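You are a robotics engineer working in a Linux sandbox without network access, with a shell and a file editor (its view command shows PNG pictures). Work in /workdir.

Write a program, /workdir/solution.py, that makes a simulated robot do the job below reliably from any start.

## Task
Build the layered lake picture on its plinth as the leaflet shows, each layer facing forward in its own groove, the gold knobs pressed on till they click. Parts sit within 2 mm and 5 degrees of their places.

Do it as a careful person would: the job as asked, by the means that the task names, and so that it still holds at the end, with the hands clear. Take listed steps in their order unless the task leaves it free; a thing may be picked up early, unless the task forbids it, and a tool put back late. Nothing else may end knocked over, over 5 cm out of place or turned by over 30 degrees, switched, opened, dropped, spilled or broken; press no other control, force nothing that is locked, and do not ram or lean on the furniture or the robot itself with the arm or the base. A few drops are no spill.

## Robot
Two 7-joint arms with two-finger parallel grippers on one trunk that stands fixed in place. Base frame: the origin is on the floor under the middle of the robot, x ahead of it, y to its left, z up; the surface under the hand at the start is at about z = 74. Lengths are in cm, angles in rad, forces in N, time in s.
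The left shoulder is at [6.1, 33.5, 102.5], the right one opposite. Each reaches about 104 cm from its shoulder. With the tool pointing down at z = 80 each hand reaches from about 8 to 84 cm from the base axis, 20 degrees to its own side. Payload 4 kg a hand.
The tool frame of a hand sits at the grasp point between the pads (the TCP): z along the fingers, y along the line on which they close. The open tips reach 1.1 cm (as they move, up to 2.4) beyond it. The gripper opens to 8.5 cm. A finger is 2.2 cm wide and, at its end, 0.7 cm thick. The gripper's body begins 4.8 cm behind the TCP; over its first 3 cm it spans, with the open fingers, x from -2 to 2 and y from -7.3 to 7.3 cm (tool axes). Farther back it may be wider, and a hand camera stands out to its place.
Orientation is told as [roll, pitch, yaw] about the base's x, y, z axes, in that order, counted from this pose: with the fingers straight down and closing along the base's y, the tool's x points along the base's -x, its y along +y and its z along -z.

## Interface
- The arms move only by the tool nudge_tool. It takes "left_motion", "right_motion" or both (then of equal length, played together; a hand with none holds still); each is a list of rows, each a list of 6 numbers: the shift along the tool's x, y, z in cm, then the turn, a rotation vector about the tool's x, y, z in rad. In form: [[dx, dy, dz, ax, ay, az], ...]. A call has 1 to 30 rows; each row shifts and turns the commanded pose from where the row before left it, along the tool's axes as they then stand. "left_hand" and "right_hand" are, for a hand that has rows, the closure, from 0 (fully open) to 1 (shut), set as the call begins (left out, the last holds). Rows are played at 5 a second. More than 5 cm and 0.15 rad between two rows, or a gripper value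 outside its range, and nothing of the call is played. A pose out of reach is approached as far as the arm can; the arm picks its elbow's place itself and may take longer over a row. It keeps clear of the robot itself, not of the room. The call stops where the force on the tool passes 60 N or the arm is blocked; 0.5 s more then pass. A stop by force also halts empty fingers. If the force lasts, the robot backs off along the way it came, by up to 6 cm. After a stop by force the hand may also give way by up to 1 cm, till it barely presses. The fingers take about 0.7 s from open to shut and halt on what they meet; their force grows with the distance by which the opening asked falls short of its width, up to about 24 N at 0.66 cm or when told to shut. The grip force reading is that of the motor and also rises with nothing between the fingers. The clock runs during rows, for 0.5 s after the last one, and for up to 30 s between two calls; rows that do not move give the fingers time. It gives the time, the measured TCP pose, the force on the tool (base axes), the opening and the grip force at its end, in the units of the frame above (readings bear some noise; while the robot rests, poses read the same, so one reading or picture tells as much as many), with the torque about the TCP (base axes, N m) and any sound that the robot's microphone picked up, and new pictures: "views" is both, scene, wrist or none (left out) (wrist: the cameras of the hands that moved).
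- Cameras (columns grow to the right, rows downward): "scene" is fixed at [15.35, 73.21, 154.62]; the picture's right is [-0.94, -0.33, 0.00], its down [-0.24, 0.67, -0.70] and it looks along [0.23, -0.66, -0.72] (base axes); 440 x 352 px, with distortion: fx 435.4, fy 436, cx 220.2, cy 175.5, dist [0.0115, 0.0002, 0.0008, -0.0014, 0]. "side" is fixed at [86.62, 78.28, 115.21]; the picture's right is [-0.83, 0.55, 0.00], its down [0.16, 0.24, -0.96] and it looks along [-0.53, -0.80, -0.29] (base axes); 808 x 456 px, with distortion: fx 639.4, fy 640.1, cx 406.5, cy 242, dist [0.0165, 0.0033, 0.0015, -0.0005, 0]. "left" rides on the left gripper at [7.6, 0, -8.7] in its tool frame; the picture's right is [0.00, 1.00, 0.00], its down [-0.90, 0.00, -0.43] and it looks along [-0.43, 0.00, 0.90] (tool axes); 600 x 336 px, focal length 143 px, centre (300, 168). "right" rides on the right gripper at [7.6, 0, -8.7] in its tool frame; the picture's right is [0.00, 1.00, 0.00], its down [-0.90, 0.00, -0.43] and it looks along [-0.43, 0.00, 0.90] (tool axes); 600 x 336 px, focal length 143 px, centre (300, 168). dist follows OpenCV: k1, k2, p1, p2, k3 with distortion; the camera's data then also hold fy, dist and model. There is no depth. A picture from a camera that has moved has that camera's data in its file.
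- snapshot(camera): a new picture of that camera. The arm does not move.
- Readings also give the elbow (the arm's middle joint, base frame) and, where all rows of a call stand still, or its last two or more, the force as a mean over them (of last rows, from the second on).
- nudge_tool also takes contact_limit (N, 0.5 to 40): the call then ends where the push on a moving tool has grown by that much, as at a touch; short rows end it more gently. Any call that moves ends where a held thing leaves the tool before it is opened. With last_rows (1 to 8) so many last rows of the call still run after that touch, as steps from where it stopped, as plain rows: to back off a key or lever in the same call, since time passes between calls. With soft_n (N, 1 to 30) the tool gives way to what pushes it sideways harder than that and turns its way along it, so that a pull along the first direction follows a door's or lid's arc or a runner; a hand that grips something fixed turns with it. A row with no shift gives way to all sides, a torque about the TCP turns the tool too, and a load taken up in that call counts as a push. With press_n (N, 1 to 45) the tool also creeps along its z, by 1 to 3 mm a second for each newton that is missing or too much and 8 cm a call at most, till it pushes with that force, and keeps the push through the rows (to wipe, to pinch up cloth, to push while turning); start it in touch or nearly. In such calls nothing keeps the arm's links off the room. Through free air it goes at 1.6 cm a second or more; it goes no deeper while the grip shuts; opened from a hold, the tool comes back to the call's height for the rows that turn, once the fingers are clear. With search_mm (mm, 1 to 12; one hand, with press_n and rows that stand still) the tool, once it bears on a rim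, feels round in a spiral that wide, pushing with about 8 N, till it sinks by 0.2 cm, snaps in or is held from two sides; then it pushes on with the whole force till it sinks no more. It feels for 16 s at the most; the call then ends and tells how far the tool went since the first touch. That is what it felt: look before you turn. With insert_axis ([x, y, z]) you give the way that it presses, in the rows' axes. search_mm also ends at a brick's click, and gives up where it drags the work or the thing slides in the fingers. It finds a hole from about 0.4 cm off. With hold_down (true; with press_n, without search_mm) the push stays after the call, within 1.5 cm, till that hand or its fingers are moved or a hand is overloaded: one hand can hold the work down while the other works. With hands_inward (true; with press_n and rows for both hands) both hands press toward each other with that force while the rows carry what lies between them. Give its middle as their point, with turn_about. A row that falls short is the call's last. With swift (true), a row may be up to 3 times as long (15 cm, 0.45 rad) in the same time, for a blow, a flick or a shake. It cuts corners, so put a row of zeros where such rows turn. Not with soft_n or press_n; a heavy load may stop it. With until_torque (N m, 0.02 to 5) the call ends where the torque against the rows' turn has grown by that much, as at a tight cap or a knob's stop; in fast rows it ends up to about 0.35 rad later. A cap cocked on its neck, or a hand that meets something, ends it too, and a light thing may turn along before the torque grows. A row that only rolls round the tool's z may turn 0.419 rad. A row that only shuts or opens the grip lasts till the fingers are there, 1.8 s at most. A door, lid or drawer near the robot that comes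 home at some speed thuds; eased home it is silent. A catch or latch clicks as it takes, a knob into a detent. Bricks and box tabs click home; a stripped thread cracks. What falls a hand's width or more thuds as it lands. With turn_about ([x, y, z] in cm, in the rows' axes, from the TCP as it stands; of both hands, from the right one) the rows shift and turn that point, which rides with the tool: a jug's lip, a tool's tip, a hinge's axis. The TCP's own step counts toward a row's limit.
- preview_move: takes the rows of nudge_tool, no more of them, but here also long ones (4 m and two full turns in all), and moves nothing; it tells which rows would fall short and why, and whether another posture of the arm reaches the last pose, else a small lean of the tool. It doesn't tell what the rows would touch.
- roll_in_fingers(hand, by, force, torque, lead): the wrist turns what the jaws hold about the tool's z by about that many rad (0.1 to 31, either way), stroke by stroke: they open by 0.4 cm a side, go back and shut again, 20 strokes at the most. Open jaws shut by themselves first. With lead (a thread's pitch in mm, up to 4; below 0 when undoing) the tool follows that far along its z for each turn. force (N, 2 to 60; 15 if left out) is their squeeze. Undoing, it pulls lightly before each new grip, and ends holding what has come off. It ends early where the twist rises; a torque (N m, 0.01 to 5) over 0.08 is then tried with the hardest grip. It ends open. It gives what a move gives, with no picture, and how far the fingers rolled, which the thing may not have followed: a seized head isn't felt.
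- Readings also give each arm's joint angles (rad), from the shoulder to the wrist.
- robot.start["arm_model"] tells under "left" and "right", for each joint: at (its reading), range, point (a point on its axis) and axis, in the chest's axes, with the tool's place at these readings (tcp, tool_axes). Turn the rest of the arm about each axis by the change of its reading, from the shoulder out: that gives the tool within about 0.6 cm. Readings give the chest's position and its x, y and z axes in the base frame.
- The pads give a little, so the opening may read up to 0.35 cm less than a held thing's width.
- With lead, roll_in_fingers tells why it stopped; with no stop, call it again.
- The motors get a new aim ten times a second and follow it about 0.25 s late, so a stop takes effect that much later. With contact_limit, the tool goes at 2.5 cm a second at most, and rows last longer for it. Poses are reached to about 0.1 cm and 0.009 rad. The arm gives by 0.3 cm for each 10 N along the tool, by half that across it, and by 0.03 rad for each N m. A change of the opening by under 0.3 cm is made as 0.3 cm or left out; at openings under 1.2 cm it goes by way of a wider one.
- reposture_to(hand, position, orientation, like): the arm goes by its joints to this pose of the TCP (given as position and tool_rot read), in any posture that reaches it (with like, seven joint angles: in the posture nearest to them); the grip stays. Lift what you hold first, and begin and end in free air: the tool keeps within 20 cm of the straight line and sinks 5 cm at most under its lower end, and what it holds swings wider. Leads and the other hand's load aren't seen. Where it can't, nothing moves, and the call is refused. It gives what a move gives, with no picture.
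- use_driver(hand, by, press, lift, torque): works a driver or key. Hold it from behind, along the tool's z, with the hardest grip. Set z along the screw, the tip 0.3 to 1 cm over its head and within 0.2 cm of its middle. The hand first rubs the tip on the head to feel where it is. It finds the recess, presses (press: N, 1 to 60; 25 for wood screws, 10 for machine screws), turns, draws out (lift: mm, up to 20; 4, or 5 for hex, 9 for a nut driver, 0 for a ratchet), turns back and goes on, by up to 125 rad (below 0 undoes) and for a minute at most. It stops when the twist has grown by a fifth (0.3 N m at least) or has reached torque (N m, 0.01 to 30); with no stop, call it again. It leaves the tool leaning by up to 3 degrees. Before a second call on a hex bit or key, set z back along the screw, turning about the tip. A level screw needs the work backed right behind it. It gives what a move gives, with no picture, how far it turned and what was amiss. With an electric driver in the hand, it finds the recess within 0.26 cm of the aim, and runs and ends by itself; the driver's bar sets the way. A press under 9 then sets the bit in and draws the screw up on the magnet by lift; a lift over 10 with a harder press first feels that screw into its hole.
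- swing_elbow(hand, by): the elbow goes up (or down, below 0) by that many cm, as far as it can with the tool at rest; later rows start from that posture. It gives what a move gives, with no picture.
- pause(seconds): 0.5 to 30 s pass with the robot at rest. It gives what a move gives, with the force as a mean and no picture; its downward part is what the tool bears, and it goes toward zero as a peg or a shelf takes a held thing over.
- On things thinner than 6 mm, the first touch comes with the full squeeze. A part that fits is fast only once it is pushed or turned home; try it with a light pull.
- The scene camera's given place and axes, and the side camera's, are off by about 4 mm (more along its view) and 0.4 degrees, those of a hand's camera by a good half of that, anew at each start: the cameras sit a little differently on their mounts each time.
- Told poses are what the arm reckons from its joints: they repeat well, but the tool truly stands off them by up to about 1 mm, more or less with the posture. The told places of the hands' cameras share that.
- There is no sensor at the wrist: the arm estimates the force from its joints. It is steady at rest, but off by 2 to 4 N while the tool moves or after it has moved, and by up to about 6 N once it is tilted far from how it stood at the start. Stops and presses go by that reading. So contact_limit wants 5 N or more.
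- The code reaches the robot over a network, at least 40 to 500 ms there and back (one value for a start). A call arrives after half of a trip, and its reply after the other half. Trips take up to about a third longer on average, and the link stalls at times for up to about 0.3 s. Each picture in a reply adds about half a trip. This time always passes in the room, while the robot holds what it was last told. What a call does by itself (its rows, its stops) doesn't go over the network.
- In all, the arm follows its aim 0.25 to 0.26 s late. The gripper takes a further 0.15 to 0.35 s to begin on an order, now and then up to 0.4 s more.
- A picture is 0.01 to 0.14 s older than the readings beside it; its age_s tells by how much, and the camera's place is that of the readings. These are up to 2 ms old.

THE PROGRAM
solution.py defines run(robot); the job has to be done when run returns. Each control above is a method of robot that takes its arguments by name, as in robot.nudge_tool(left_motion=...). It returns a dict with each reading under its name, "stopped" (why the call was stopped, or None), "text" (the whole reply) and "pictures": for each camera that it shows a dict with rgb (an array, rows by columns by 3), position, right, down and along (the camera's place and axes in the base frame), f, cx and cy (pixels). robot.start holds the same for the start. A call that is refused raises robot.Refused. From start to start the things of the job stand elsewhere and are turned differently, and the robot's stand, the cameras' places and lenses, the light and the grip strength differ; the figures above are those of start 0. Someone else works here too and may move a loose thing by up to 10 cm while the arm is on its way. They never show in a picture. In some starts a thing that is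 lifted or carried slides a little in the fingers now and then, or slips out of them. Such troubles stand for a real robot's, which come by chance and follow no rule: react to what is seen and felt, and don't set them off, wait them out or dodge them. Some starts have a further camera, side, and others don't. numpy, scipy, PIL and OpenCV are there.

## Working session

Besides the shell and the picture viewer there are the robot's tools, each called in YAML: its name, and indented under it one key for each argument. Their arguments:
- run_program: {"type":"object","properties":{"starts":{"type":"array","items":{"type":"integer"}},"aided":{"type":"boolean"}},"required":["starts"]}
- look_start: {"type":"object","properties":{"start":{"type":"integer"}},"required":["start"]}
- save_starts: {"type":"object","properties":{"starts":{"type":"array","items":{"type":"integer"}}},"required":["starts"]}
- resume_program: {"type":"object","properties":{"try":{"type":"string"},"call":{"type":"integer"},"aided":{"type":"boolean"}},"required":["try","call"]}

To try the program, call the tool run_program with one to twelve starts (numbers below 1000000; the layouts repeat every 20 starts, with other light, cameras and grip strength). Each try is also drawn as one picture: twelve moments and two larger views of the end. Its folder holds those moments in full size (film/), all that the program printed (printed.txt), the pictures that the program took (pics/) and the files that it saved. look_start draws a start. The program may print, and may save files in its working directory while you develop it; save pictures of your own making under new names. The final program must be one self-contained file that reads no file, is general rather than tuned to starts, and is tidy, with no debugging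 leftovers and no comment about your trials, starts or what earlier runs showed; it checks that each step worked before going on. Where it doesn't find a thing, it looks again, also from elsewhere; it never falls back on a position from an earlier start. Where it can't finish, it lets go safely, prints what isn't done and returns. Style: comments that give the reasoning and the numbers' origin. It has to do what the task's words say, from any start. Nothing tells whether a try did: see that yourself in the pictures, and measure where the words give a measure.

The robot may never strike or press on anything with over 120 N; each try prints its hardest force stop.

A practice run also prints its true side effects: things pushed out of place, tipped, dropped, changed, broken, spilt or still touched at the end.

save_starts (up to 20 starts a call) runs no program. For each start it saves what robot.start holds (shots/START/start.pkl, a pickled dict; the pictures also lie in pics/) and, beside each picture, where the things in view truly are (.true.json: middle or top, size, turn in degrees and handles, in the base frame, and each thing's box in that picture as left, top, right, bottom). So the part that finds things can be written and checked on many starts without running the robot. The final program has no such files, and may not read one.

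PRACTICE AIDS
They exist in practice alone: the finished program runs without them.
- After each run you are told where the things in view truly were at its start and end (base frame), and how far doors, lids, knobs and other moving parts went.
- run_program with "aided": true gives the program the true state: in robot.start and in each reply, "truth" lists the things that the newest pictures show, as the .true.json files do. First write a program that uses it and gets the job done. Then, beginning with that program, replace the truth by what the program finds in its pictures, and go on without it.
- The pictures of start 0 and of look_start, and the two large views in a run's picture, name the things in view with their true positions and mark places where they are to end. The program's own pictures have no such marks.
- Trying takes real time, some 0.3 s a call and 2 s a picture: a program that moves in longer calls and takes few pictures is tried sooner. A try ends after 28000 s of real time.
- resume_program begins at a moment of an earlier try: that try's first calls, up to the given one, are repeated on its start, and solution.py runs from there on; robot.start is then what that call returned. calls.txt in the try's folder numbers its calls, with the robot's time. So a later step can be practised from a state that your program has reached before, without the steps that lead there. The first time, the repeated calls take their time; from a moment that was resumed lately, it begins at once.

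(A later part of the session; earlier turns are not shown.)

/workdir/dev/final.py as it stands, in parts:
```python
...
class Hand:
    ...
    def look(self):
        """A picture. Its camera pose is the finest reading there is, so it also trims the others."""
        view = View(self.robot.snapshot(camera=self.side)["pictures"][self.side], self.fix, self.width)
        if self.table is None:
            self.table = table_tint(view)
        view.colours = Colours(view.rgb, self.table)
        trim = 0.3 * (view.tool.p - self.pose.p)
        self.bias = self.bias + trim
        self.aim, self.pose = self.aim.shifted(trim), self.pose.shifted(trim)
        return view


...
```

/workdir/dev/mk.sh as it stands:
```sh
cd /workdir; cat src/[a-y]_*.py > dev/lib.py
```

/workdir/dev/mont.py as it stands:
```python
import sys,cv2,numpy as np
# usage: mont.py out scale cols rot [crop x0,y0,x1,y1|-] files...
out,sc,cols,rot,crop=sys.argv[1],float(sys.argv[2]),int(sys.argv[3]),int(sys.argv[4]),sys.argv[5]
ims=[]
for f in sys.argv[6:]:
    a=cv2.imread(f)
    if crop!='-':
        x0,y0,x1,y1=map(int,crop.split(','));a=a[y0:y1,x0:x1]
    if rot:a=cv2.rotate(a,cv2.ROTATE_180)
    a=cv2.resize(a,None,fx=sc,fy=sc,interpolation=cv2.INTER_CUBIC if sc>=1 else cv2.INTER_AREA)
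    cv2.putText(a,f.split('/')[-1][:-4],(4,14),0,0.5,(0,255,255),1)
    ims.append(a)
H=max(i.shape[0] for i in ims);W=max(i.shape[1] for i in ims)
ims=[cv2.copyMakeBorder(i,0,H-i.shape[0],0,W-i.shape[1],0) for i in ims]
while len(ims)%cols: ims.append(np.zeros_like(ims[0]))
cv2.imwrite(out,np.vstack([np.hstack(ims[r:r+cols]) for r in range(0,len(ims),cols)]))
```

View /workdir/runs/050_start543/film.png

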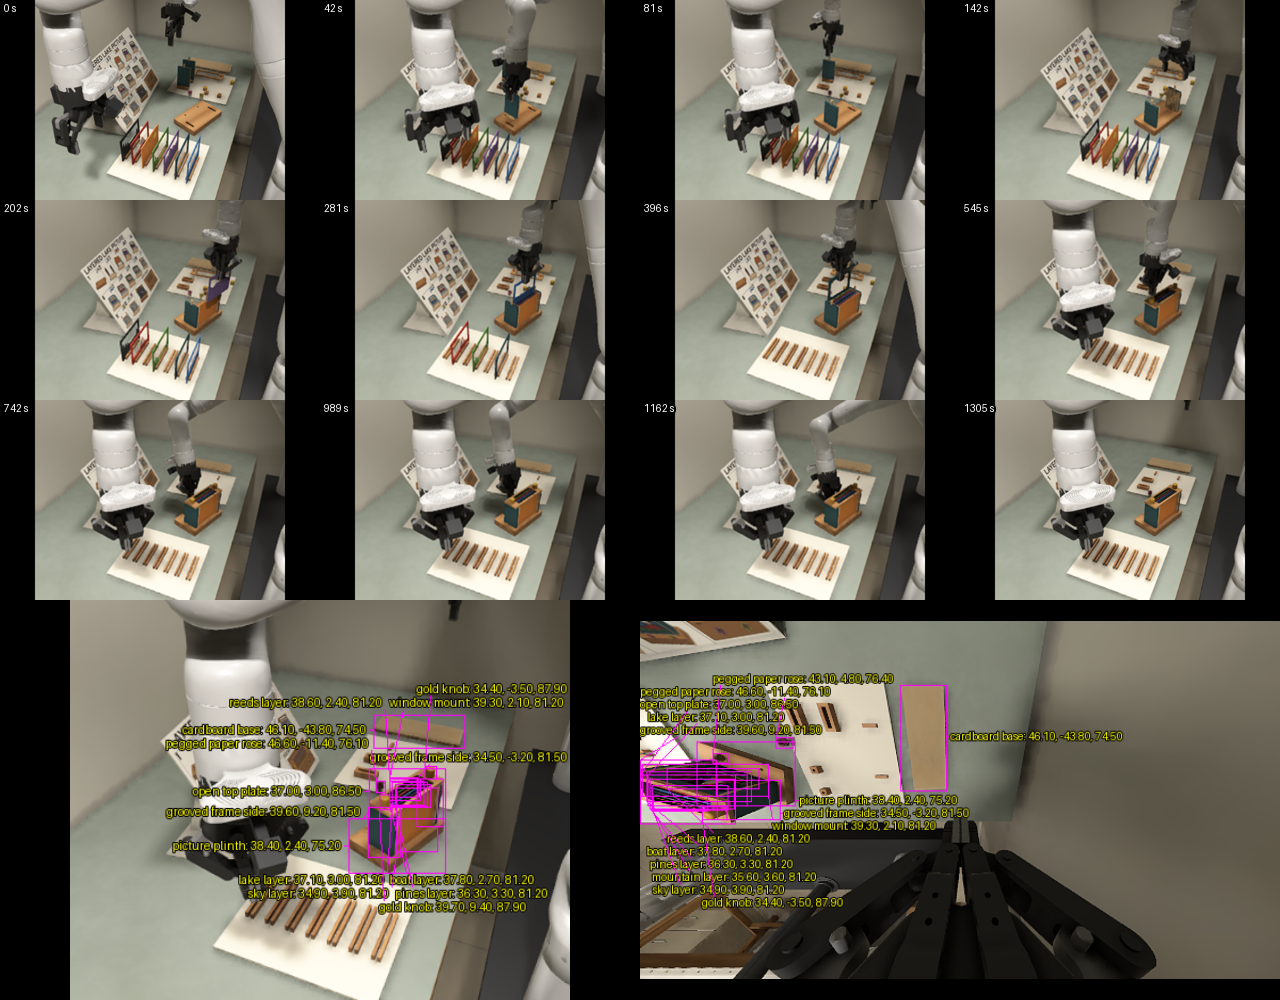

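View /workdir/runs/050_start544/film.png

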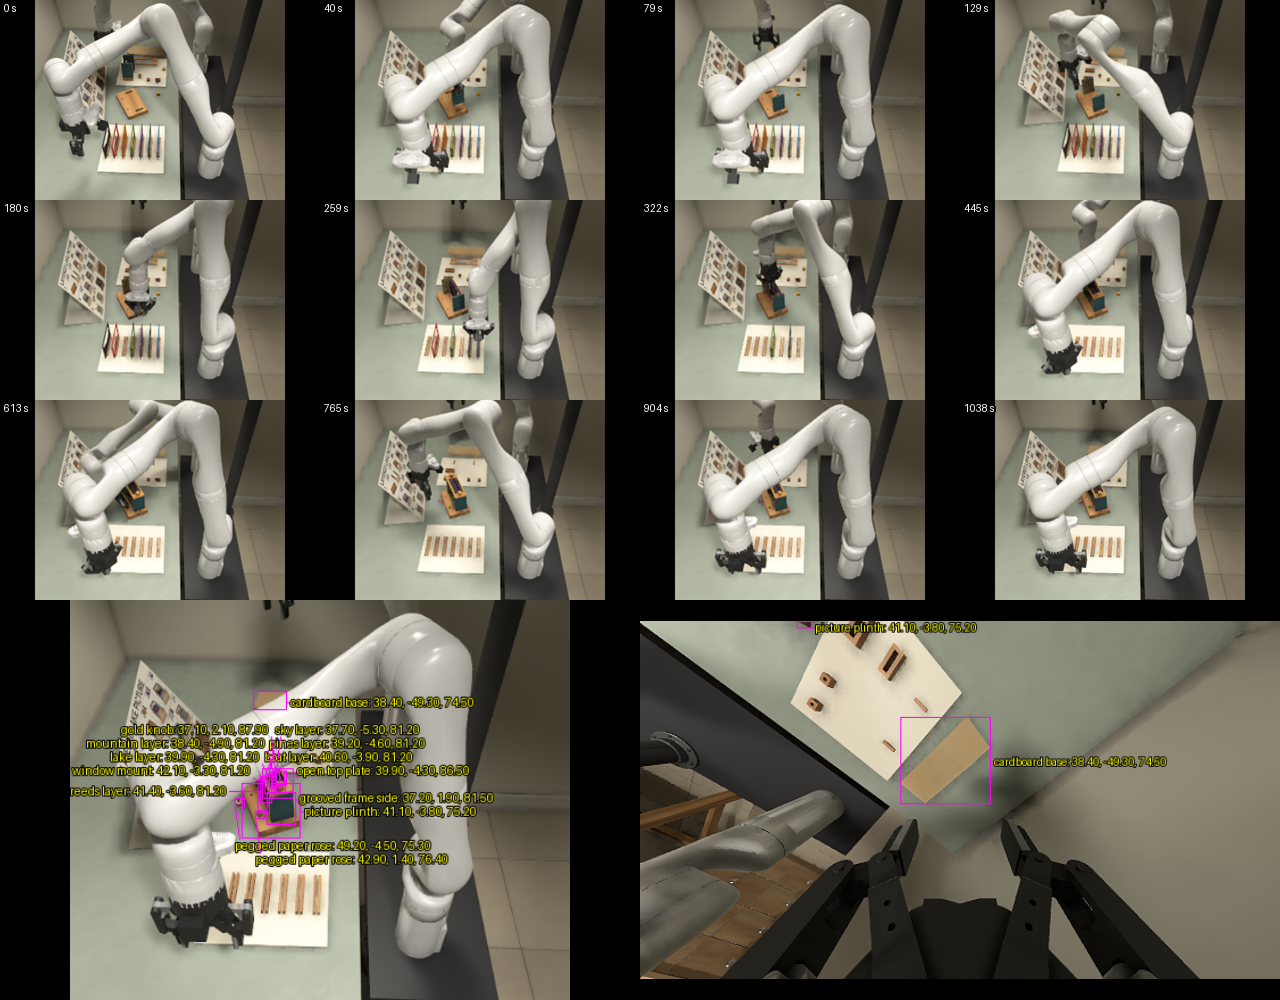

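```bash
cd /workdir; ls dev; for s in 543 544; do echo == $s; sed -n '325,400p' runs/050_start$s/calls.txt | tr '\n' ';' | sed 's/nudge_tool/n/g; s/snapshot/SNAP/g'; echo; ls runs/050_start$s/pics/*.png | sed 's/.*\///' | awk -F_ '$1>350' | tr '\n' ' '; echo; done; cat src/f_small*
```

```text
b.sh
base.py
doc.txt
drops.pkl
drops2.pkl
e1.py
e10.py
e11.py
e12.py
e13.py
e14.py
e15.py
e16.py
e17.py
e18.py
e19.py
e2.py
e20.py
e21.py
e22.py
e3.py
e4.py
e5.py
e6.py
e7.py
e8.py
e9.py
ed.py
end040.txt
fall.py
fin.py
final.py
inhand.pkl
kin.py
lay.py
layouts.pkl
lib.py
lint.py
meas.py
mk.sh
mont.py
n.sh
rec.py
rect.py
res.py
sides.pkl
slides.py
small.pkl
small2.pkl
t1.py
t10.py
t100.py
t101.py
t102.py
t103.py
t104.py
t105.py
t106.py
t107.py
t108.py
t109.py
t11.py
t110.py
t111.py
t112.py
t113.py
t114.py
t115.py
t116.py
t117.py
t118.py
t119.py
t12.py
t120.py
t121.py
t122.py
t123.py
t13.py
t14.py
t15.py
t16.py
t17.py
t18.py
t19.py
t2.py
t20.py
t21.py
t22.py
t23.py
t24.py
t25.py
t26.py
t27.py
t28.py
t29.py
t3.py
t30.py
t31.py
t32.py
t33.py
t34.py
t35.py
t36.py
t37.py
t38.py
t39.py
t4.py
t40.py
t41.py
t42.py
t43.py
t44.py
t45.py
t46.py
t47.py
t48.py
t49.py
t5.py
t50.py
t51.py
t52.py
t53.py
t54.py
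t6.py
t60.py
t61.py
t62.py
t63.py
t64.py
t65.py
t66.py
t67.py
t7.py
t70.py
t71.py
t72.py
t73.py
t74.py
t75.py
t76.py
t77.py
t78.py
t79.py
t8.py
t80.py
t81.py
t82.py
t83.py
t84.py
t85.py
t86.py
t87.py
t88.py
t9.py
t90.py
t91.py
t92.py
t93.py
t94.py
t95.py
t96.py
t97.py
t98.py
t99.py
vis.py
which.txt
== 543
325 606.8 s n;326 607.7 s n;327 612.1 s n;328 613.1 s n;329 620.3 s n;330 620.6 s SNAP;331 622.3 s n;332 622.6 s SNAP;333 625.4 s n;334 625.7 s SNAP;335 627.6 s n;336 627.9 s SNAP;337 629.9 s n;338 634.8 s n;339 635.0 s SNAP;340 640.6 s n;341 640.9 s SNAP;342 642.9 s n;343 643.1 s SNAP;344 646.0 s n;345 646.2 s SNAP;346 648.2 s n;347 648.5 s SNAP;348 682.0 s n;349 684.8 s n;350 690.0 s n;351 691.2 s n;352 692.6 s n;353 695.0 s n;354 695.2 s SNAP;355 700.8 s n;356 701.1 s SNAP;357 703.0 s n;358 703.3 s SNAP;359 706.2 s n;360 706.5 s SNAP;361 708.4 s n;362 708.7 s SNAP;363 742.1 s n;364 744.9 s n;365 750.0 s n;366 751.2 s n;367 752.7 s n;368 755.3 s n;369 755.6 s SNAP;370 761.1 s n;371 761.4 s SNAP;372 763.3 s n;373 763.6 s SNAP;374 766.3 s n;375 766.6 s SNAP;376 768.5 s n;377 768.8 s SNAP;378 800.8 s n;379 803.5 s n;380 808.7 s n;381 809.9 s n;382 812.0 s n;383 814.4 s n;384 814.7 s SNAP;385 820.2 s n;386 820.5 s SNAP;387 823.1 s n;388 823.4 s SNAP;389 826.9 s n;390 827.2 s SNAP;391 829.7 s n;392 830.0 s SNAP;393 866.6 s n;394 869.4 s n;395 874.6 s n;396 876.0 s n;397 878.1 s n;398 880.5 s n;399 880.8 s SNAP;400 882.5 s swing_elbow;
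359_right.png 362_right.png 376_right.png 378_right.png 380_right.png 382_right.png 385_right.png 388_right.png 390_right.png 392_right.png 394_right.png 402_right.png 404_right.png 406_right.png 408_right.png 410_right.png 418_right.png 420_right.png 422_right.png 424_right.png 426_right.png 434_right.png 436_right.png 438_right.png 440_right.png 442_right.png 450_right.png 453_right.png 455_right.png 457_right.png 459_right.png 469_right.png 471_right.png 473_right.png 475_right.png 477_right.png 485_right.png 487_right.png 489_right.png 497_right.png 499_right.png 501_right.png 503_right.png 505_right.png 513_right.png 515_right.png 517_right.png 519_right.png 521_right.png 529_right.png 531_right.png 533_right.png 535_right.png 537_right.png 545_right.png 548_right.png 550_right.png 552_right.png 554_right.png 
== 544
325 593.0 s n;326 594.4 s n;327 596.1 s n;328 597.4 s n;329 597.6 s SNAP;330 599.1 s n;331 600.9 s n;332 603.4 s reposture_to;333 605.6 s n;334 605.8 s SNAP;335 607.0 s n;336 613.1 s n;337 614.2 s n;338 616.3 s n;339 618.2 s n;340 619.9 s n;341 620.8 s n;342 622.2 s n;343 623.2 s n;344 628.0 s n;345 628.9 s n;346 632.1 s n;347 632.4 s SNAP;348 634.1 s n;349 634.3 s SNAP;350 638.4 s n;351 638.6 s SNAP;352 640.3 s n;353 640.5 s SNAP;354 643.4 s n;355 643.6 s SNAP;356 646.2 s n;357 646.4 s SNAP;358 648.8 s n;359 649.1 s SNAP;360 655.8 s n;361 656.0 s SNAP;362 657.1 s n;363 659.4 s n;364 661.1 s n;365 662.5 s n;366 664.2 s n;367 665.5 s n;368 665.8 s SNAP;369 668.0 s n;370 671.7 s n;371 672.0 s SNAP;372 673.9 s n;373 680.0 s n;374 681.1 s n;375 682.7 s n;376 698.6 s n;377 700.0 s n;378 700.9 s n;379 702.3 s n;380 703.3 s n;381 708.6 s n;382 710.3 s n;383 713.4 s n;384 713.6 s SNAP;385 716.2 s n;386 716.4 s SNAP;387 717.7 s n;388 720.4 s n;389 720.6 s SNAP;390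 723.2 s n;391 723.5 s SNAP;392 725.9 s n;393 726.1 s SNAP;394 728.5 s n;395 728.8 s SNAP;396 741.1 s n;397 744.2 s n;398 748.4 s n;399 748.6 s SNAP;400 751.5 s n;
360_right.png 362_right.png 365_right.png 367_right.png 374_right.png 379_right.png 393_right.png 395_right.png 397_right.png 399_right.png 401_right.png 404_right.png 406_right.png 408_right.png 415_right.png 418_right.png 432_right.png 434_right.png 438_right.png 440_right.png 442_right.png 444_right.png 448_left.png 450_left.png 452_left.png 457_right.png 459_right.png 461_right.png 463_right.png 467_left.png 469_left.png 472_left.png 476_right.png 478_right.png 480_right.png 482_right.png 487_left.png 489_left.png 491_left.png 495_right.png 497_right.png 499_right.png 501_right.png 506_left.png 508_left.png 510_left.png 514_right.png 516_right.png 518_right.png 520_right.png 522_right.png 525_right.png 529_left.png 531_left.png 533_left.png 537_right.png 539_right.png 542_right.png 544_right.png 546_right.png 548_right.png 


# ---------------------------------------------------------------- knobs and roses

def rings(profile, n=24):
    """Points on circles about the z axis, one circle for each (radius, height)."""
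    angle = np.arange(n) * 2 * np.pi / n
    return np.concatenate([np.c_[r * np.cos(angle), r * np.sin(angle), np.full(n, z)] for r, z in profile])


def along(axis, p=(0, 0, 0)):
    """A frame with this z axis and a level y axis."""
    heading, tilt = np.arctan2(axis[1], axis[0]), np.arccos(np.clip(axis[2], -1, 1))
    return Pose(p, about_z(heading) @ turn([0, tilt, 0]))


PEG = 1.3                                                 # the length of a rose's peg
LEVELS = TABLE + np.array([0, BOARD[2], PLINTH[2]])       # what a small part may rest on


class Knob:
    """A round part's frame lies at the end that goes first onto its seat; z runs to its top."""
    name, hues = "gold knob", (-95, -58)
    width, height = 1.9, 2.0            # between the pads; from end to end
    middle = 1.0                        # height of the coloured body's middle
    body = rings([(0.95, 0), (0.95, 1.7), (0.86, 1.91), (0.65, 2.0)])
    blur = np.full(len(body), 0.04)     # how far the outline may stray from these points
    peg, solid = None, body
    flank = (0.0, 1.8)                  # from where to where the pads can bear on it
    rests = ((0, 0), (90, 0))           # how it can safely be put down: its tilt, and how far it is left to drop
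    tilts = (0, 90, 180)                # the ways in which it can rest on a level top
    propped = (30,)                     # those in which it can lean on a board's edge or a block
    ready = (0,)                        # those from which it can be taken to its seat: here, deep in the pads


class PinkRose:
    name, hues = "pink rose", (0, 50)
    width, height, middle = 2.2, 2.6, 1.9
    body = rings([(0.88, 1.3), (1.15, 2.3), (0.6, 2.6)])
    blur = np.repeat([0.04, 0.15, 0.15], 24)        # the disc under the petals is truly round
    peg = rings([(0.29, 0), (0.29, 1.3)], 8)
    solid = np.r_[peg, rings([(0.88, 1.3), (1.1, 1.5), (1.1, 2.6)])]
    flank = (1.5, 2.6)
    rests = ((62, 0), (90, 0), (90, 0.6), (102, 0.3))       # tilted further, it rolls back on its head
    tilts = ready = (0, 62, 90, 152, 180)
    propped = (35,)


class GreenRose(PinkRose):
    name, hues = "green rose", (-100, -62)


class Outline:
    """The blob of a small part's colour round a point in a picture, enlarged for finer edges."""
    ZOOM = 3
    WAYS = rings([(1, 0)])[:, :2]

    def __init__(self, view, point, kind, table):
        self.view = view
        self.scale = self.ZOOM * view.f / view.camera.inv(point)[2]        # enlarged pixels per cm
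        half = int(3.6 * self.scale)
        self.corner = view.pixels(point) - half / self.ZOOM
        steps = np.arange(2 * half + 1) / self.ZOOM
        self.colours = Colours(view.sample(self.corner + np.stack(np.meshgrid(steps, steps), -1)), table)
        self.wood = self.colours.dyed(-62, -20, 0.16)
        dyed = ndimage.binary_opening(self.colours.dyed(*kind.hues, 0.24), iterations=2)
        blobs, _ = ndimage.label(ndimage.binary_closing(dyed, iterations=2))
        rows, columns = np.indices(blobs.shape)
        shares = np.bincount(blobs[np.hypot(rows - half, columns - half) < 1.6 * self.scale])
        shares[0] = 0
        self.mask = ndimage.binary_fill_holes(blobs == shares.argmax()) & (shares.max() > 0)
        self.area = self.mask.sum() / self.scale ** 2
        if self.mask.any():
            self.reach = (np.argwhere(self.mask)[:, ::-1] @ self.WAYS.T).max(0) + 0.5

    def pixels(self, points):
        return (self.view.pixels(points) - self.corner) * self.ZOOM

    def drawn(self, points):
        hull = cv2.convexHull(np.round(self.pixels(points) * 16).astype(np.int32))
        return cv2.fillConvexPoly(np.zeros(self.mask.shape, np.uint8), hull, 1, shift=4) > 0

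    def equations(self, pose, kind):
        """For each way out of the blob: how a shift moves the model's outline, and how far it has to go."""
        world = pose(kind.body)
        reach = self.pixels(world) @ self.WAYS.T
        outermost = reach.argmax(0)
        middle = pose([0, 0, kind.middle])
        slopes = (self.pixels(middle + 0.01 * np.eye(3)) - self.pixels(middle)) / 0.01
        return np.c_[self.WAYS @ slopes.T, self.reach - reach.max(0)] / (kind.blur[outermost, None] * self.scale)

    def mismatch(self, pose, kind):
        """The area (square cm) on which picture and model disagree, less what speaks for the model."""
        body = self.drawn(pose(kind.body))
        wrong = (body ^ self.mask).sum() / self.scale ** 2
        facing = unit(pose.p - self.view.camera.p) @ pose.R[:, 2]       # 1 if the lower end faces the camera
        if kind.peg is None:
            # A knob's hole is far darker than the face round it.
            hole, face = (np.median(self.view.sample(self.pixels(pose(rings([(r, 0)], 8))), self.colours.light))
                          for r in (0.12, 0.68))
            return wrong - 4 * max(facing - 0.1, 0) * (min(face - hole, 1.0) - 0.3)
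        # A peg is a thin strip of wood. Wood that goes on beside it is the ground;
        # wood amid the flower can only be the peg.
        free = ~body | (facing > 0)
        peg = self.drawn(pose(kind.peg)) & free
        beside = self.drawn(pose(kind.peg * [2.6, 2.6, 1])) & free & ~peg
        core = self.drawn(pose(0.75 * kind.body + 0.25 * kind.middle * UP)) & ~peg
        bare, excused, along_it, beside, amid = (pixels.sum() / self.scale ** 2 for pixels in (
            peg & ~self.wood, peg & self.wood & (body ^ self.mask), peg & self.wood,
            beside & self.wood, core & self.wood))
        return wrong - excused + 2 * bare + 2 * min(beside - along_it, 0.2) + 6 * amid


def fit_small(outlines, kind, middle, axis):
    """The pose with this axis that fits the outlines best."""
    pose = along(axis, middle - kind.middle * axis)
    for _ in range(3):
        rows = np.concatenate([outline.equations(pose, kind) for outline in outlines])
        weight = 1 / np.sqrt(1 + (rows[:, 3:] / 2) ** 2)
        pose = pose.shifted(np.linalg.lstsq(rows[:, :3] * weight, rows[:, 3] * weight[:, 0], rcond=0.02)[0])
    return pose


def lowest(pose, kind):
    return pose(kind.solid)[:, 2].min()


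def pose_small(outlines, kind, middle):
    """Try the ways in which the part can rest. Returns the best pose, its cost and its lead over any unlike one."""
    def trial(tilt, heading):
        pose = fit_small(outlines, kind, middle, tilted(tilt, heading))
        afloat = max(np.abs(LEVELS - lowest(pose, kind)).min() - 0.3, 0)
        cost = (np.mean([outline.mismatch(pose, kind) for outline in outlines])
                + 2 * afloat + 0.2 * (tilt in kind.propped))
        return cost, tilt, heading, pose

    trials = [trial(tilt, heading) for tilt in kind.tilts + kind.propped for heading in headings(tilt, 15)]
    _, tilt, heading, _ = min(trials, key=lambda t: t[0])
    cost, _, _, pose = min((trial(tilt, heading + more) for more in range(-9, 10, 3)), key=lambda t: t[0])
    rival = min(t[0] for t in trials if t[3].R[:, 2] @ pose.R[:, 2] < 0.5)
    return pose, cost, rival - cost


def goldness(outlines):
    """Above 0 for a knob, below for the green rose: their hues are close, but the knob is redder."""
    colours = np.concatenate([o.colours.tint[ndimage.binary_erosion(o.mask, iterations=5)] for o in outlines])
    bright = colours[colours[:, 2] >= np.median(colours[:, 2])]
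    return np.median(bright[:, 0] + 0.2 * bright[:, 1]) - 0.11


def small_spots(view, kind, boxes, middle):
    """Where blobs of about this part's colour and size lie on the table, the likeliest first."""
    colours = view.colours
    blobs, _ = ndimage.label(ndimage.binary_opening(colours.dyed(*kind.hues, 0.25), np.ones((2, 2))))
    spots = []
    for number, window in enumerate(ndimage.find_objects(blobs), 1):
        pixels = np.argwhere(blobs[window] == number) + [window[0].start, window[1].start]
        pixel = pixels.mean(0)[::-1]
        if view.rays(pixel)[2] > -0.2:
            continue
        point = view.on_level(pixel, TABLE + 1.7)
        area = len(pixels) * (view.camera.inv(point)[2] / view.f) ** 2
        if 1.2 < area < 12 and len(pixels) > 0.35 * blobs[window].size and view.shows(point[None], boxes, 0)[0]:
            red, blue, _ = np.median(colours.tint[tuple(pixels.T)], 0)
            gold = red + 0.2 * blue > 0.11
            other = kind is not PinkRose and gold != (kind is Knob)
            spots.append((np.linalg.norm(point[:2] - middle) + 25 * other, point))
    return [point for cost, point in sorted(spots, key=lambda spot: spot[0]) if cost < 75]


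# ---------------------------------------------------------------- room for the gripper

def filled(low, high, spacing):
    """Points through a box and through its mirror image across the tool's y."""
    steps = [np.linspace(a, b, int(np.ceil((b - a) / spacing)) + 1) for a, b in zip(low, high)]
    points = np.stack(np.meshgrid(*steps), -1).reshape(-1, 3)
    return np.r_[points, points * [1, -1, 1]]


def finger_points(width, opening):
    """The pads and the links behind them, all the way from this opening to a part's width."""
    near, far, tip = width / 2 + 0.1, opening / 2, finger_reach(width)
    return np.r_[filled([-1.1, near, tip - 2], [1.1, far + 0.66, tip], 0.7),
                 filled([-0.7, far + 1.35, tip - 2], [0.7, far + 1.35, tip - 0.65], 0.7)]


@cache
def body_points(opening):
    """The hand behind the fingers, from the description and from pictures of it.

    In turn: the linkage, which widens toward the body; the body; the camera and its arm; the box opposite;
    the shelf behind them; the wrist.
    """
    links = [filled([-1.9, 0, -1.3 - k], [1.9, min(opening / 2 + 2.2 + 0.75 * k, 7.3), -1.3 - k], 1.5)
             for k in (0, 1.2, 2.4, 3.6)]
    return np.concatenate([*links, filled([-2, 0, -9], [2, 7.3, -6], 2),
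                           filled([6.2, 0, -11.8], [9.6, 1.5, -8.4], 2), filled([5, 0, -11.5], [5, 1, -10.5], 2),
                           filled([-5.7, 0, -12], [-3.5, 1.7, -8.3], 2), filled([4, 0, -16.5], [7.5, 4.6, -14.2], 2.5),
                           rings([(4.0, z) for z in (-10.2, -12, -14, -16)]
                                 + [(7, z) for z in range(-19, -38, -3)], 12)])


BODY = body_points(3.5)         # opened for a knob or a rose


def hand_boxes(tool, width):
    """The same as boxes, and the fingers, for a hand that holds something this wide."""
    return [Box(tool, [-1.1, -width / 2 - 1.4, -1.3], [1.1, width / 2 + 1.4, finger_reach(width)]),
            Box(tool, [-2, -4.5, -4.8], [2, 4.5, -1.3]), Box(tool, [-2, -7.3, -8.5], [2, 7.3, -4.8]),
            Box(tool, [-5.6, -4.5, -17], [9.7, 4.5, -8.5]), Box(tool, [-7, -7, -38], [7, 7, -17])]


def clearance(points, boxes):
    return min(points[:, 2].min() - TABLE, *(box.distance(points).min() for box in boxes))


class Ground:
    """What the pictures show of the other loose things round a part, which lies within these points."""

    def __init__(self, views, points):
        self.maps = []
        for view in views:
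            # 1 for bare ground, -1 for a thing, 0 for the part itself and for deep shade.
            colours = view.colours
            marks = np.float32(colours.strength < 0.15) * (colours.light > -1.6) - (colours.strength > 0.2)
            own = cv2.convexHull(np.round(view.pixels(points)).astype(np.int32))
            self.maps.append((view, cv2.fillConvexPoly(marks, own, 0)))

    def occupied(self, points):
        """How many points may lie in a thing: no picture shows bare ground behind them, and some show a thing."""
        points = points[points[:, 2] < TABLE + 3.5]
        bare, thing = np.zeros((2, len(points)), bool)
        for view, marks in self.maps if len(points) else []:
            pixels = view.pixels(points)
            seen = view.sample(pixels[:, None], marks)[:, 0] * view.inside(pixels)
            bare |= seen > 0.5
            thing |= seen < -0.5
        return (thing & ~bare).sum()


def round_grips(kind, lean):
    """Tool poses in a round part's frame at this lean, each with its flaw: the less it holds, the more."""
    tip, grips = finger_reach(kind.width), []
    flank = np.linspace([0, 0, kind.flank[0]], [0, 0, kind.flank[1]], 20)
    for across in (0, 0.4, -0.4, 0.8, -0.8):
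        for depth in np.arange(-0.3, 1.7, 0.15):
            grip = hand_down(flank.mean(0), 0, lean) * Pose([across, 0, depth - tip])
            local = grip.inv(flank)
            held = np.ptp(kind.flank) * ((np.abs(local[:, 0]) < 1.1) & (local[:, 2] < tip)).mean()
            if held > 0.55:
                grips.append((2 * (np.ptp(kind.flank) - held) - depth + abs(across), grip))
    return sorted(grips, key=lambda grip: grip[0])


def end_grips(yaw):
    """A lying knob can also be taken by its two ends, though only to be laid down elsewhere."""
    middle = Pose([0, 0, Knob.middle], turn([0, np.pi / 2, 0]) @ about_z(yaw + np.pi / 2))
    return sorted(((1.5 - depth + abs(across), middle * Pose([across, 0, depth - finger_reach(Knob.height)]))
                   for depth in (0.7, 0.3) for across in (0, 0.4, -0.4, 0.8, -0.8)), key=lambda grip: grip[0])


def self_clear(tool):
    """Whether the wrist, 31 cm behind the TCP, stays well off the robot's trunk."""
    return tool([0, 0, -31])[0] > 17


def tilted(tilt, heading):
    """The direction that is tilted from the vertical by so many degrees, toward a heading."""
    return about_z(np.radians(heading)) @ turn([0, np.radians(tilt), 0]) @ UP


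def headings(tilt, step=45):
    return range(0, 360 if 1 < tilt < 179 else 1, step)


def tilt_of(pose):
    return np.degrees(np.arccos(np.clip(pose.R[2, 2], -1, 1)))


def seen_shift(hand, view, kind, pose):
    """How far a small part is seen from this pose, across the line of sight; None if it isn't seen."""
    middle = pose([0, 0, kind.middle])
    outline = Outline(view, middle, kind, hand.table)
    return fit_small([outline], kind, middle, pose.R[:, 2]).p - pose.p if outline.area > 1 else None


def pattern(spacing, radius):
    """Level shifts on a honeycomb, the nearest first."""
    steps = np.arange(-8, 9)
    points = [spacing * np.array([i + j / 2, j * np.sqrt(3) / 2, 0]) for i in steps for j in steps]
    return sorted((p for p in points if np.linalg.norm(p) < radius), key=lambda p: np.hypot(p[0], 1.3 * p[1]))
```

```bash
cd /workdir; cat dev/t120.py dev/t118.py | head -90; cat dev/lib.py | head -60; ls runs/050_start543/pics/*.png | sed 's/.*\///' | awk -F_ '$1>320 && $1<400' | tr '\n' ' '; sed -n '300,326p' runs/050_start543/calls.txt | tr '\n' ';' | sed 's/nudge_tool/n/g; s/snapshot/SNAP/g'; P=runs/050_start544/pics; python3 dev/mont.py /tmp/a.png 0.8 3 0 - $P/415_right.png $P/418_right.png $P/432_right.png $P/434_right.png $P/438_right.png $P/440_right.png $P/442_right.png $P/444_right.png $P/448_left.png $P/450_left.png $P/452_left.png $P/457_right.png;  P=runs/050_start543/pics; python3 dev/mont.py /tmp/b.png 0.8 3 0 - $P/359_right.png $P/362_right.png $P/376_right.png $P/378_right.png $P/380_right.png $P/382_right.png $P/385_right.png $P/388_right.png $P/390_right.png
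```

```text
import pickle
exec(open('/workdir/dev/lib.py').read())
np.set_printoptions(suppress=True,precision=2,linewidth=200)
L=pickle.load(open('runs/042_start502/log.pkl','rb'))
def view(i):
    e=L[i]; v=View(e['pic'],Pose(e['fp'],e['fR']),e['w']); first=next(x for x in L if x['side']==e['side']); v.colours=Colours(v.rgb,table_tint(View(first['pic'],Pose(),first['w']))); return v
ov=view(56); board=flat(44,-23.5,TABLE+BOARD[2],-np.pi/2); colours=ov.colours
print(BOARD,CELL)
bare = np.where(footprint(board, BOARD[0] + 1, BOARD[1] + 1),*(plan(ov, ground, TABLE + 0.4) > 0.5 for ground in (colours.plain, colours.table)))
ims=[np.uint8(b*255) for b in (bare,ndimage.binary_closing(bare))]
cv2.imwrite('/tmp/m.png',cv2.resize(np.hstack(ims),None,fx=2,fy=2,interpolation=cv2.INTER_NEAREST))
import pickle
exec(open('/workdir/dev/lib.py').read())
np.set_printoptions(suppress=True,precision=2,linewidth=200)
L=pickle.load(open('runs/042_start502/log.pkl','rb'))
for i in range(66,len(L)):
    e=L[i]; print(i,e['tag'][:50],[ (t['centre'],t['tilt']) for t in e.get('truth') or [] if 'knob' in t['name'] or 'rose' in t['name']])
from contextlib import suppress
from functools import cache
from itertools import product

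import cv2
import numpy as np
from scipy import ndimage
from scipy.optimize import linear_sum_assignment
from scipy.spatial.transform import Rotation

UP = np.array([0.0, 0.0, 1.0])
HAND_DOWN = np.diag([-1.0, 1.0, -1.0])      # tool axes at roll = pitch = yaw = 0


class Trouble(Exception):
    """A step did not work, and may be tried afresh."""


class Lost(Trouble):
    """The carried part is no longer in the fingers."""


class Awkward(Trouble):
    """This hand can't get at something; the other one may."""


class GiveUp(Exception):
    """A step did not work, and another try would not help."""


FAILURES = (Trouble, ValueError, IndexError, cv2.error)     # the others arise where a picture shows nothing to fit


def unit(v):
    v = np.asarray(v, float)
    return v / np.linalg.norm(v)


def turn(vector):
    return cv2.Rodrigues(np.asarray(vector, float))[0]


def turn_of(matrix):
    return Rotation.from_matrix(matrix).as_rotvec()


def about_z(angle):
    return turn([0.0, 0.0, angle])


def wrap(angle):
    return (angle + np.pi) % (2 * np.pi) - np.pi


class Pose:
    """A rigid frame: R holds its axes as columns, p is its origin (cm)."""

    def __init__(self, p=(0, 0, 0), R=None):
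        self.p = np.array(p, float)
        self.R = np.eye(3) if R is None else np.array(R, float)
322_right.png 326_right.png 329_right.png 344_right.png 346_right.png 348_right.png 350_right.png 359_right.png 362_right.png 376_right.png 378_right.png 380_right.png 382_right.png 385_right.png 388_right.png 390_right.png 392_right.png 394_right.png 300 557.2 s SNAP;301 559.1 s n;302 559.4 s SNAP;303 561.1 s n;304 561.4 s SNAP;305 571.4 s n;306 571.7 s SNAP;307 572.9 s n;308 575.0 s n;309 576.8 s n;310 579.1 s n;311 580.5 s n;312 582.2 s n;313 583.6 s n;314 583.9 s SNAP;315 585.4 s n;316 588.8 s n;317 589.1 s SNAP;318 590.3 s n;319 596.3 s n;320 597.5 s n;321 599.4 s n;322 602.4 s n;323 604.3 s n;324 605.3 s n;325 606.8 s n;326 607.7 s n;
```

View /tmp/a.png

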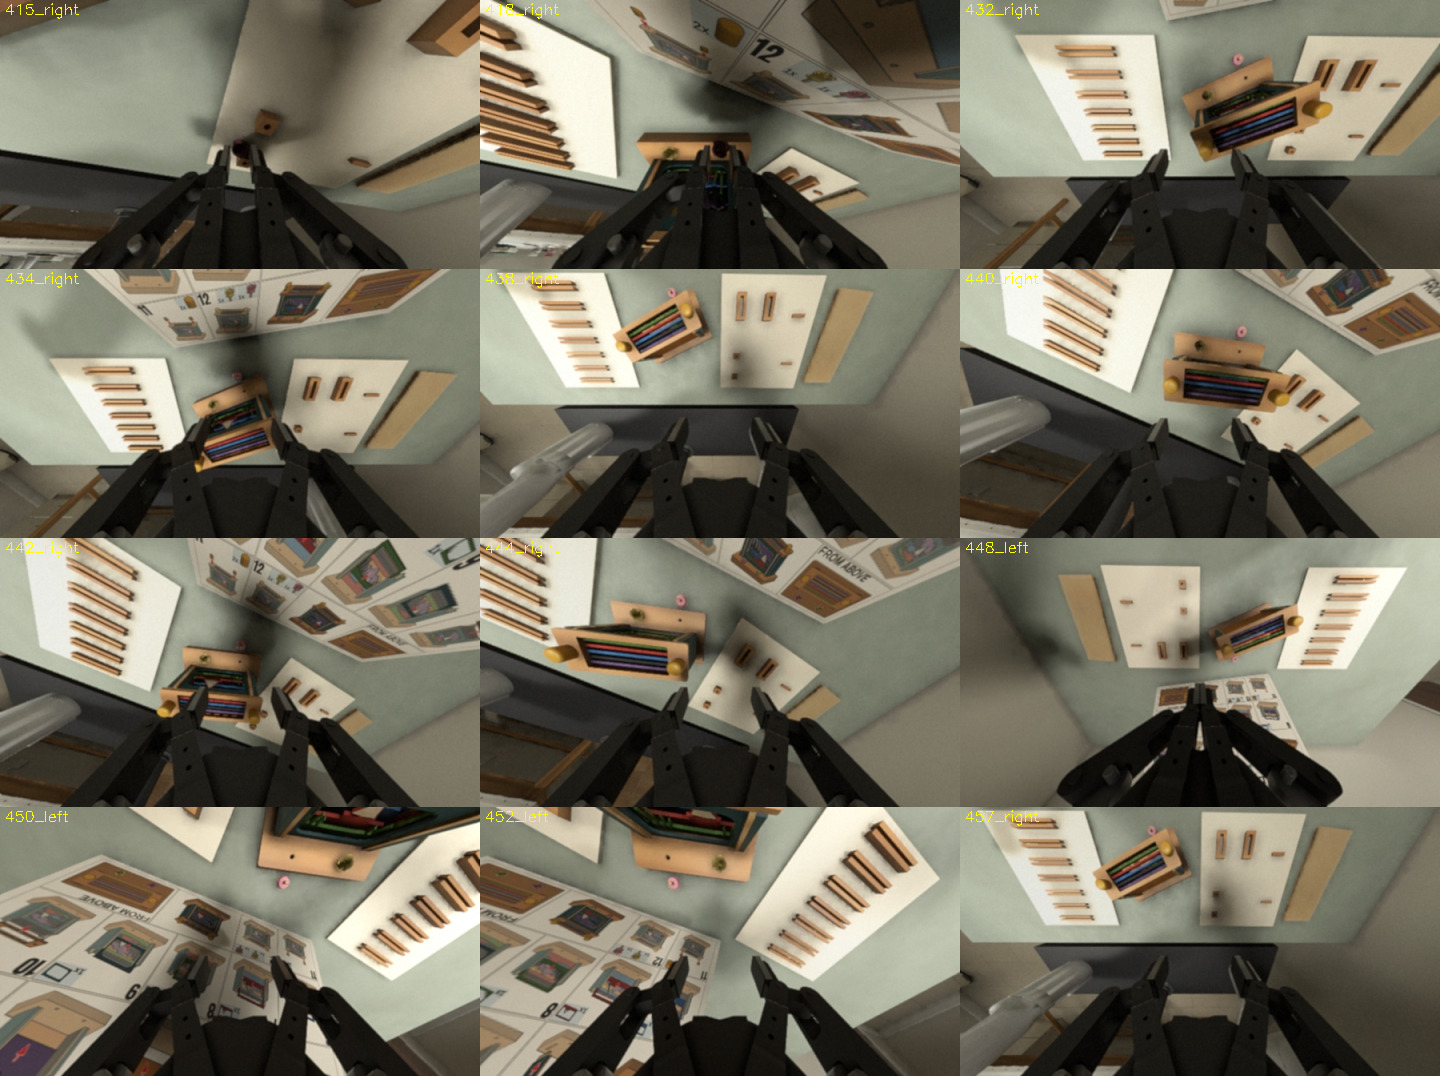

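View /tmp/b.png

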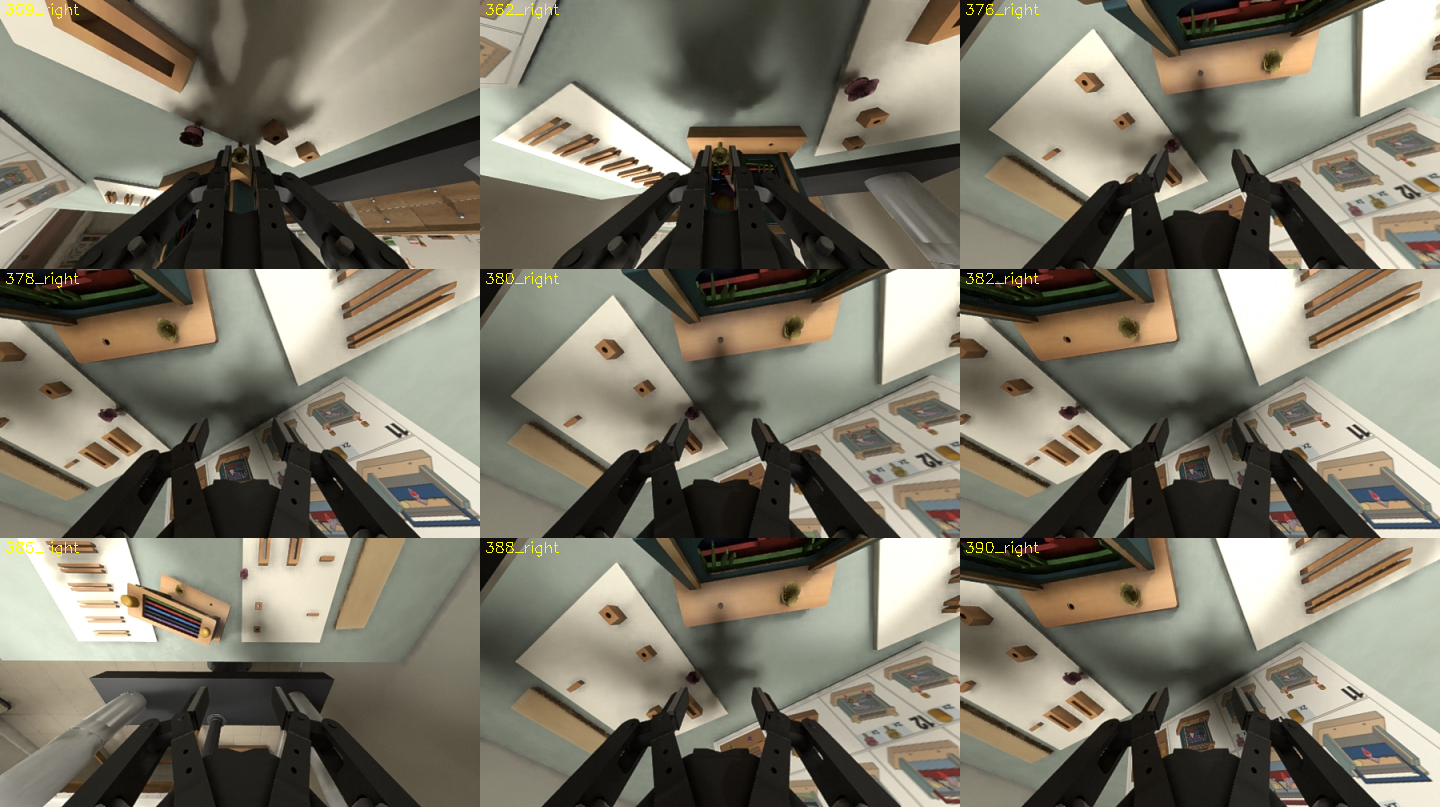

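```bash
cd /workdir; cat dev/b.sh; cat dev/res.py | head -70; cat runs/050_start544/pics/440_right.json; grep -l "plan_step\|plan_carry" dev/t*.py; sed -n 1,75p src/m_builder*; grep -n "class View" -A32 src/c_view*; ls runs/047_start518/pics/*.png | tail -8; grep -h "518" -A3 dev/end047.txt 2>/dev/null | head
```

```text
cd /workdir; sh dev/mk.sh; cat dev/lib.py dev/rec.py dev/${1:-e9}.py > solution.py; python3 dev/lint.py

def restore(robot, run):
    """dev: the builder's state after the top plate of an earlier try"""
    L = pickle.load(open('/workdir/runs/%s/log.pkl' % run, 'rb'))
    b = Builder(robot); T = {}
    for e in L:
        h = getattr(b, e['side']); h.fix = Pose(e['fp'], e['fR'])
        if h.table is None: h.table = table_tint(View(e['pic'], Pose(), e['w']))
        for t in e['truth'] or []: T[t['name']] = t
    P = lambda n, z: flat(*T[n]['centre'][:2], z, np.radians(T[n]['yaw']))
    b.plinth, b.board, b.rack_board = P('picture plinth', 76.4), P('picture frame board', 74.8) * flat(0,0,0,np.pi/2), P('picture layer board', 74.8) * flat(0,0,0,np.pi/2)
    b.leaflet_x = b.board.p[0] + 16; b.calibrated = {b.left, b.right}; b.parked = {b.left}
    for s in (-1, 1): b.built.append((flat(s * SLOT[0], SLOT[1], 0, np.pi * (s > 0)), *SIDE_BOX))
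    for k in range(7): b.built.append((Pose([0, SLOT[1] + GROOVE_PITCH * (3 - k), 0]), *LAYER_BOX))
    seat = Pose([0, SLOT[1], PANEL[2] + PLATE[2]]); b.built.append((seat, *PLATE_BOX)); b.marks = [(seat, fitted_plate_edges)]
    b.right.closure = 1 - b.right.width / 8.5
    b.track_plinth(b.right.look())
    return b
{"position": [42.26, 1.0, 101.67], "right": [0.5037, -0.8639, 0.0046], "down": [-0.7807, -0.4529, 0.4306], "along": [-0.3699, -0.2205, -0.9025], "f": 143.3, "cx": 300.0, "cy": 168.0, "age_s": 0.079}dev/t106.py
dev/t34.py
dev/t36.py
dev/t43.py
dev/t52.py
dev/t82.py
dev/t90.py
dev/t95.py


# ---------------------------------------------------------------- the job

TOP = TABLE + PLINTH[2] + PANEL[2]      # of the sides' panels, once they stand in the plinth
CLEAR = TOP + 6.5                       # TCP height at which empty fingers pass over pins and knobs
FRONT = 0.25                            # so far before a layer's middle, shut fingertips miss the layer behind it
WALL = 42.0                             # a wall may stand this far to the right of the frame board's middle


def camera_over(point, z, yaw):
    """The tool pose, fingers down, that puts the camera at height z over the point."""
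    pose = hand_down([0, 0, 0], yaw)
    return pose.shifted([point[0], point[1], z] - pose.R @ MOUNT.p)


def refine(views, pose, edges, spread, reaches=(6, 3, 1.5), boxes=None):
    """Fit a thing's pose to the pictures; spread is its expected error along and about its axes."""
    fit = Fit(views, lambda x: [(v.camera, pose.moved(x)) for v in views], edges, np.zeros(6),
              np.maximum(spread, 1e-4), reaches, boxes)
    return pose.moved(fit.x), fit


def slid_in_pads(view, held):
    """A side that slides may also turn, about its top, and move across. Returns its pose in the tool's frame."""
    pivot = Pose(held([0, 0, PANEL[2] - 1]))

    def slid(x):
        return pivot.moved([x[0], 0, 0, 0, x[1], 0]) * pivot.inv * held

    fit = Fit([view], lambda x: [(view.camera, view.tool * slid(x))], held_side_edges, [0, 0], [0.5, 0.1], (14, 4, 2))
    note("  slid", view.index, "%.2f %.1f" % (fit.x[0], np.degrees(fit.x[1])), fit.count, fit.sought)
    # Under 0.03 rad a picture is no surer of the turn than the grip was.
    return slid(fit.x * [1, abs(fit.x[1]) > 0.03]) if fit.share > 0.7 else held


class Builder:
    def __init__(self, robot):
        self.right, self.left = Hand(robot, "right"), Hand(robot, "left")
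        self.parked, self.calibrated = set(), set()
        self.active = self.right        # the hand at work
        self.plinth = self.board = self.rack_board = self.rack_pose = self.leaflet = None
        self.built = []                 # (pose, low, high) of what stands on the plinth, in its frame
        self.marks = []                 # (pose, edges) of those things that help to measure it
        self.spare = []                 # the box of the side that still stands on its board
        self.rack = {}                  # the slot of each layer that isn't built in yet
        self.rack_sure = False          # whether the rack was last found where it was expected
        self.last = None                # where the step's side, layer or plate was last known to be
        self.astray = False             # whether it has to be sought
        self.crowns = []                # (seat, height) of the knobs and roses in their places
        self.overview, self.emptied = None, []      # the last high picture, and spots cleared since
        self.hints = []                 # where one may lie that didn't get to its seat
        self.misses = []                # tool poses at which a knob or rose could not be gripped
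        self.passed_on = []             # places at which one was left to the other hand

    # ---- hands

    def park(self, hand):
        """Out to its own side, clear of the other arm and of the work."""
        if hand not in self.parked:
            shoulder = hand.chain.points[1]
            place = [shoulder[0] + 36, shoulder[1] + np.copysign(18, shoulder[1]), TOP + 19]
            place[1] = max(place[1], hand.chain.wall + 13)          # the camera stands out by 10 cm
            self.reach(hand, [hand_down(place, k * np.pi / 4) for k in range(8)], CLEAR + 4)
            self.parked.add(hand)

    def other(self, hand):
        return self.left if hand is self.right else self.right

    def use(self, hand):
        self.park(self.other(hand))
        self.parked.discard(hand)
        self.active = hand
        if hand not in self.calibrated and self.plinth:
            self.calibrate(hand)
36:class View:
37-    """A hand camera's picture. fix is the camera's true frame within the told one."""
38-
39-    def __init__(self, picture, fix, opening):
40-        axes = np.array([picture["right"], picture["down"], picture["along"]], float).T
41-        self.told = Pose(picture["position"], Rotation.from_matrix(axes).as_matrix())
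42-        self.camera = self.told * fix
43-        self.tool = self.told * MOUNT.inv
44-        self.opening = opening
45-        self.f = float(picture["f"])
46-        self.centre = np.array([picture["cx"] - 0.5, picture["cy"] - 0.5])   # as array indices
47-        self.rgb = np.asarray(picture["rgb"], np.float32)
48-        if picture.get("dist") is not None:
49-            (cx, cy), fy = self.centre, picture.get("fy", self.f)
50-            self.rgb = cv2.undistort(self.rgb, np.array([[self.f, 0, cx], [0, fy, cy], [0, 0, 1]]),
51-                                     np.array(picture["dist"], float), None,
52-                                     np.array([[self.f, 0, cx], [0, self.f, cy], [0, 0, 1]]))
53-
54-    def pixels(self, points, camera=None):
55-        local = (camera or self.camera).inv(points)
56-        return self.f * local[..., :2] / np.maximum(local[..., 2:], 0.1) + self.centre
57-
58-    def rays(self, pixels):
59-        plane = (np.asarray(pixels, float) - self.centre) / self.f
60-        return np.concatenate([plane, np.ones_like(plane[..., :1])], -1) @ self.camera.R.T
61-
62-    def on_level(self, pixels, z):
63-        rays = self.rays(pixels)
64-        return self.camera.p + rays * (z - self.camera.p[2]) / rays[..., 2:]
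65-
66-    def sample(self, pixels, image=None):
67-        pixels = np.asarray(pixels, np.float32)
68-        grid = pixels.reshape(pixels.shape[0], -1, 2)
runs/047_start518/pics/408_right.png
runs/047_start518/pics/416_right.png
runs/047_start518/pics/424_right.png
runs/047_start518/pics/426_right.png
runs/047_start518/pics/428_right.png
runs/047_start518/pics/430_right.png
runs/047_start518/pics/437_right.png
runs/047_start518/pics/441_right.png
```

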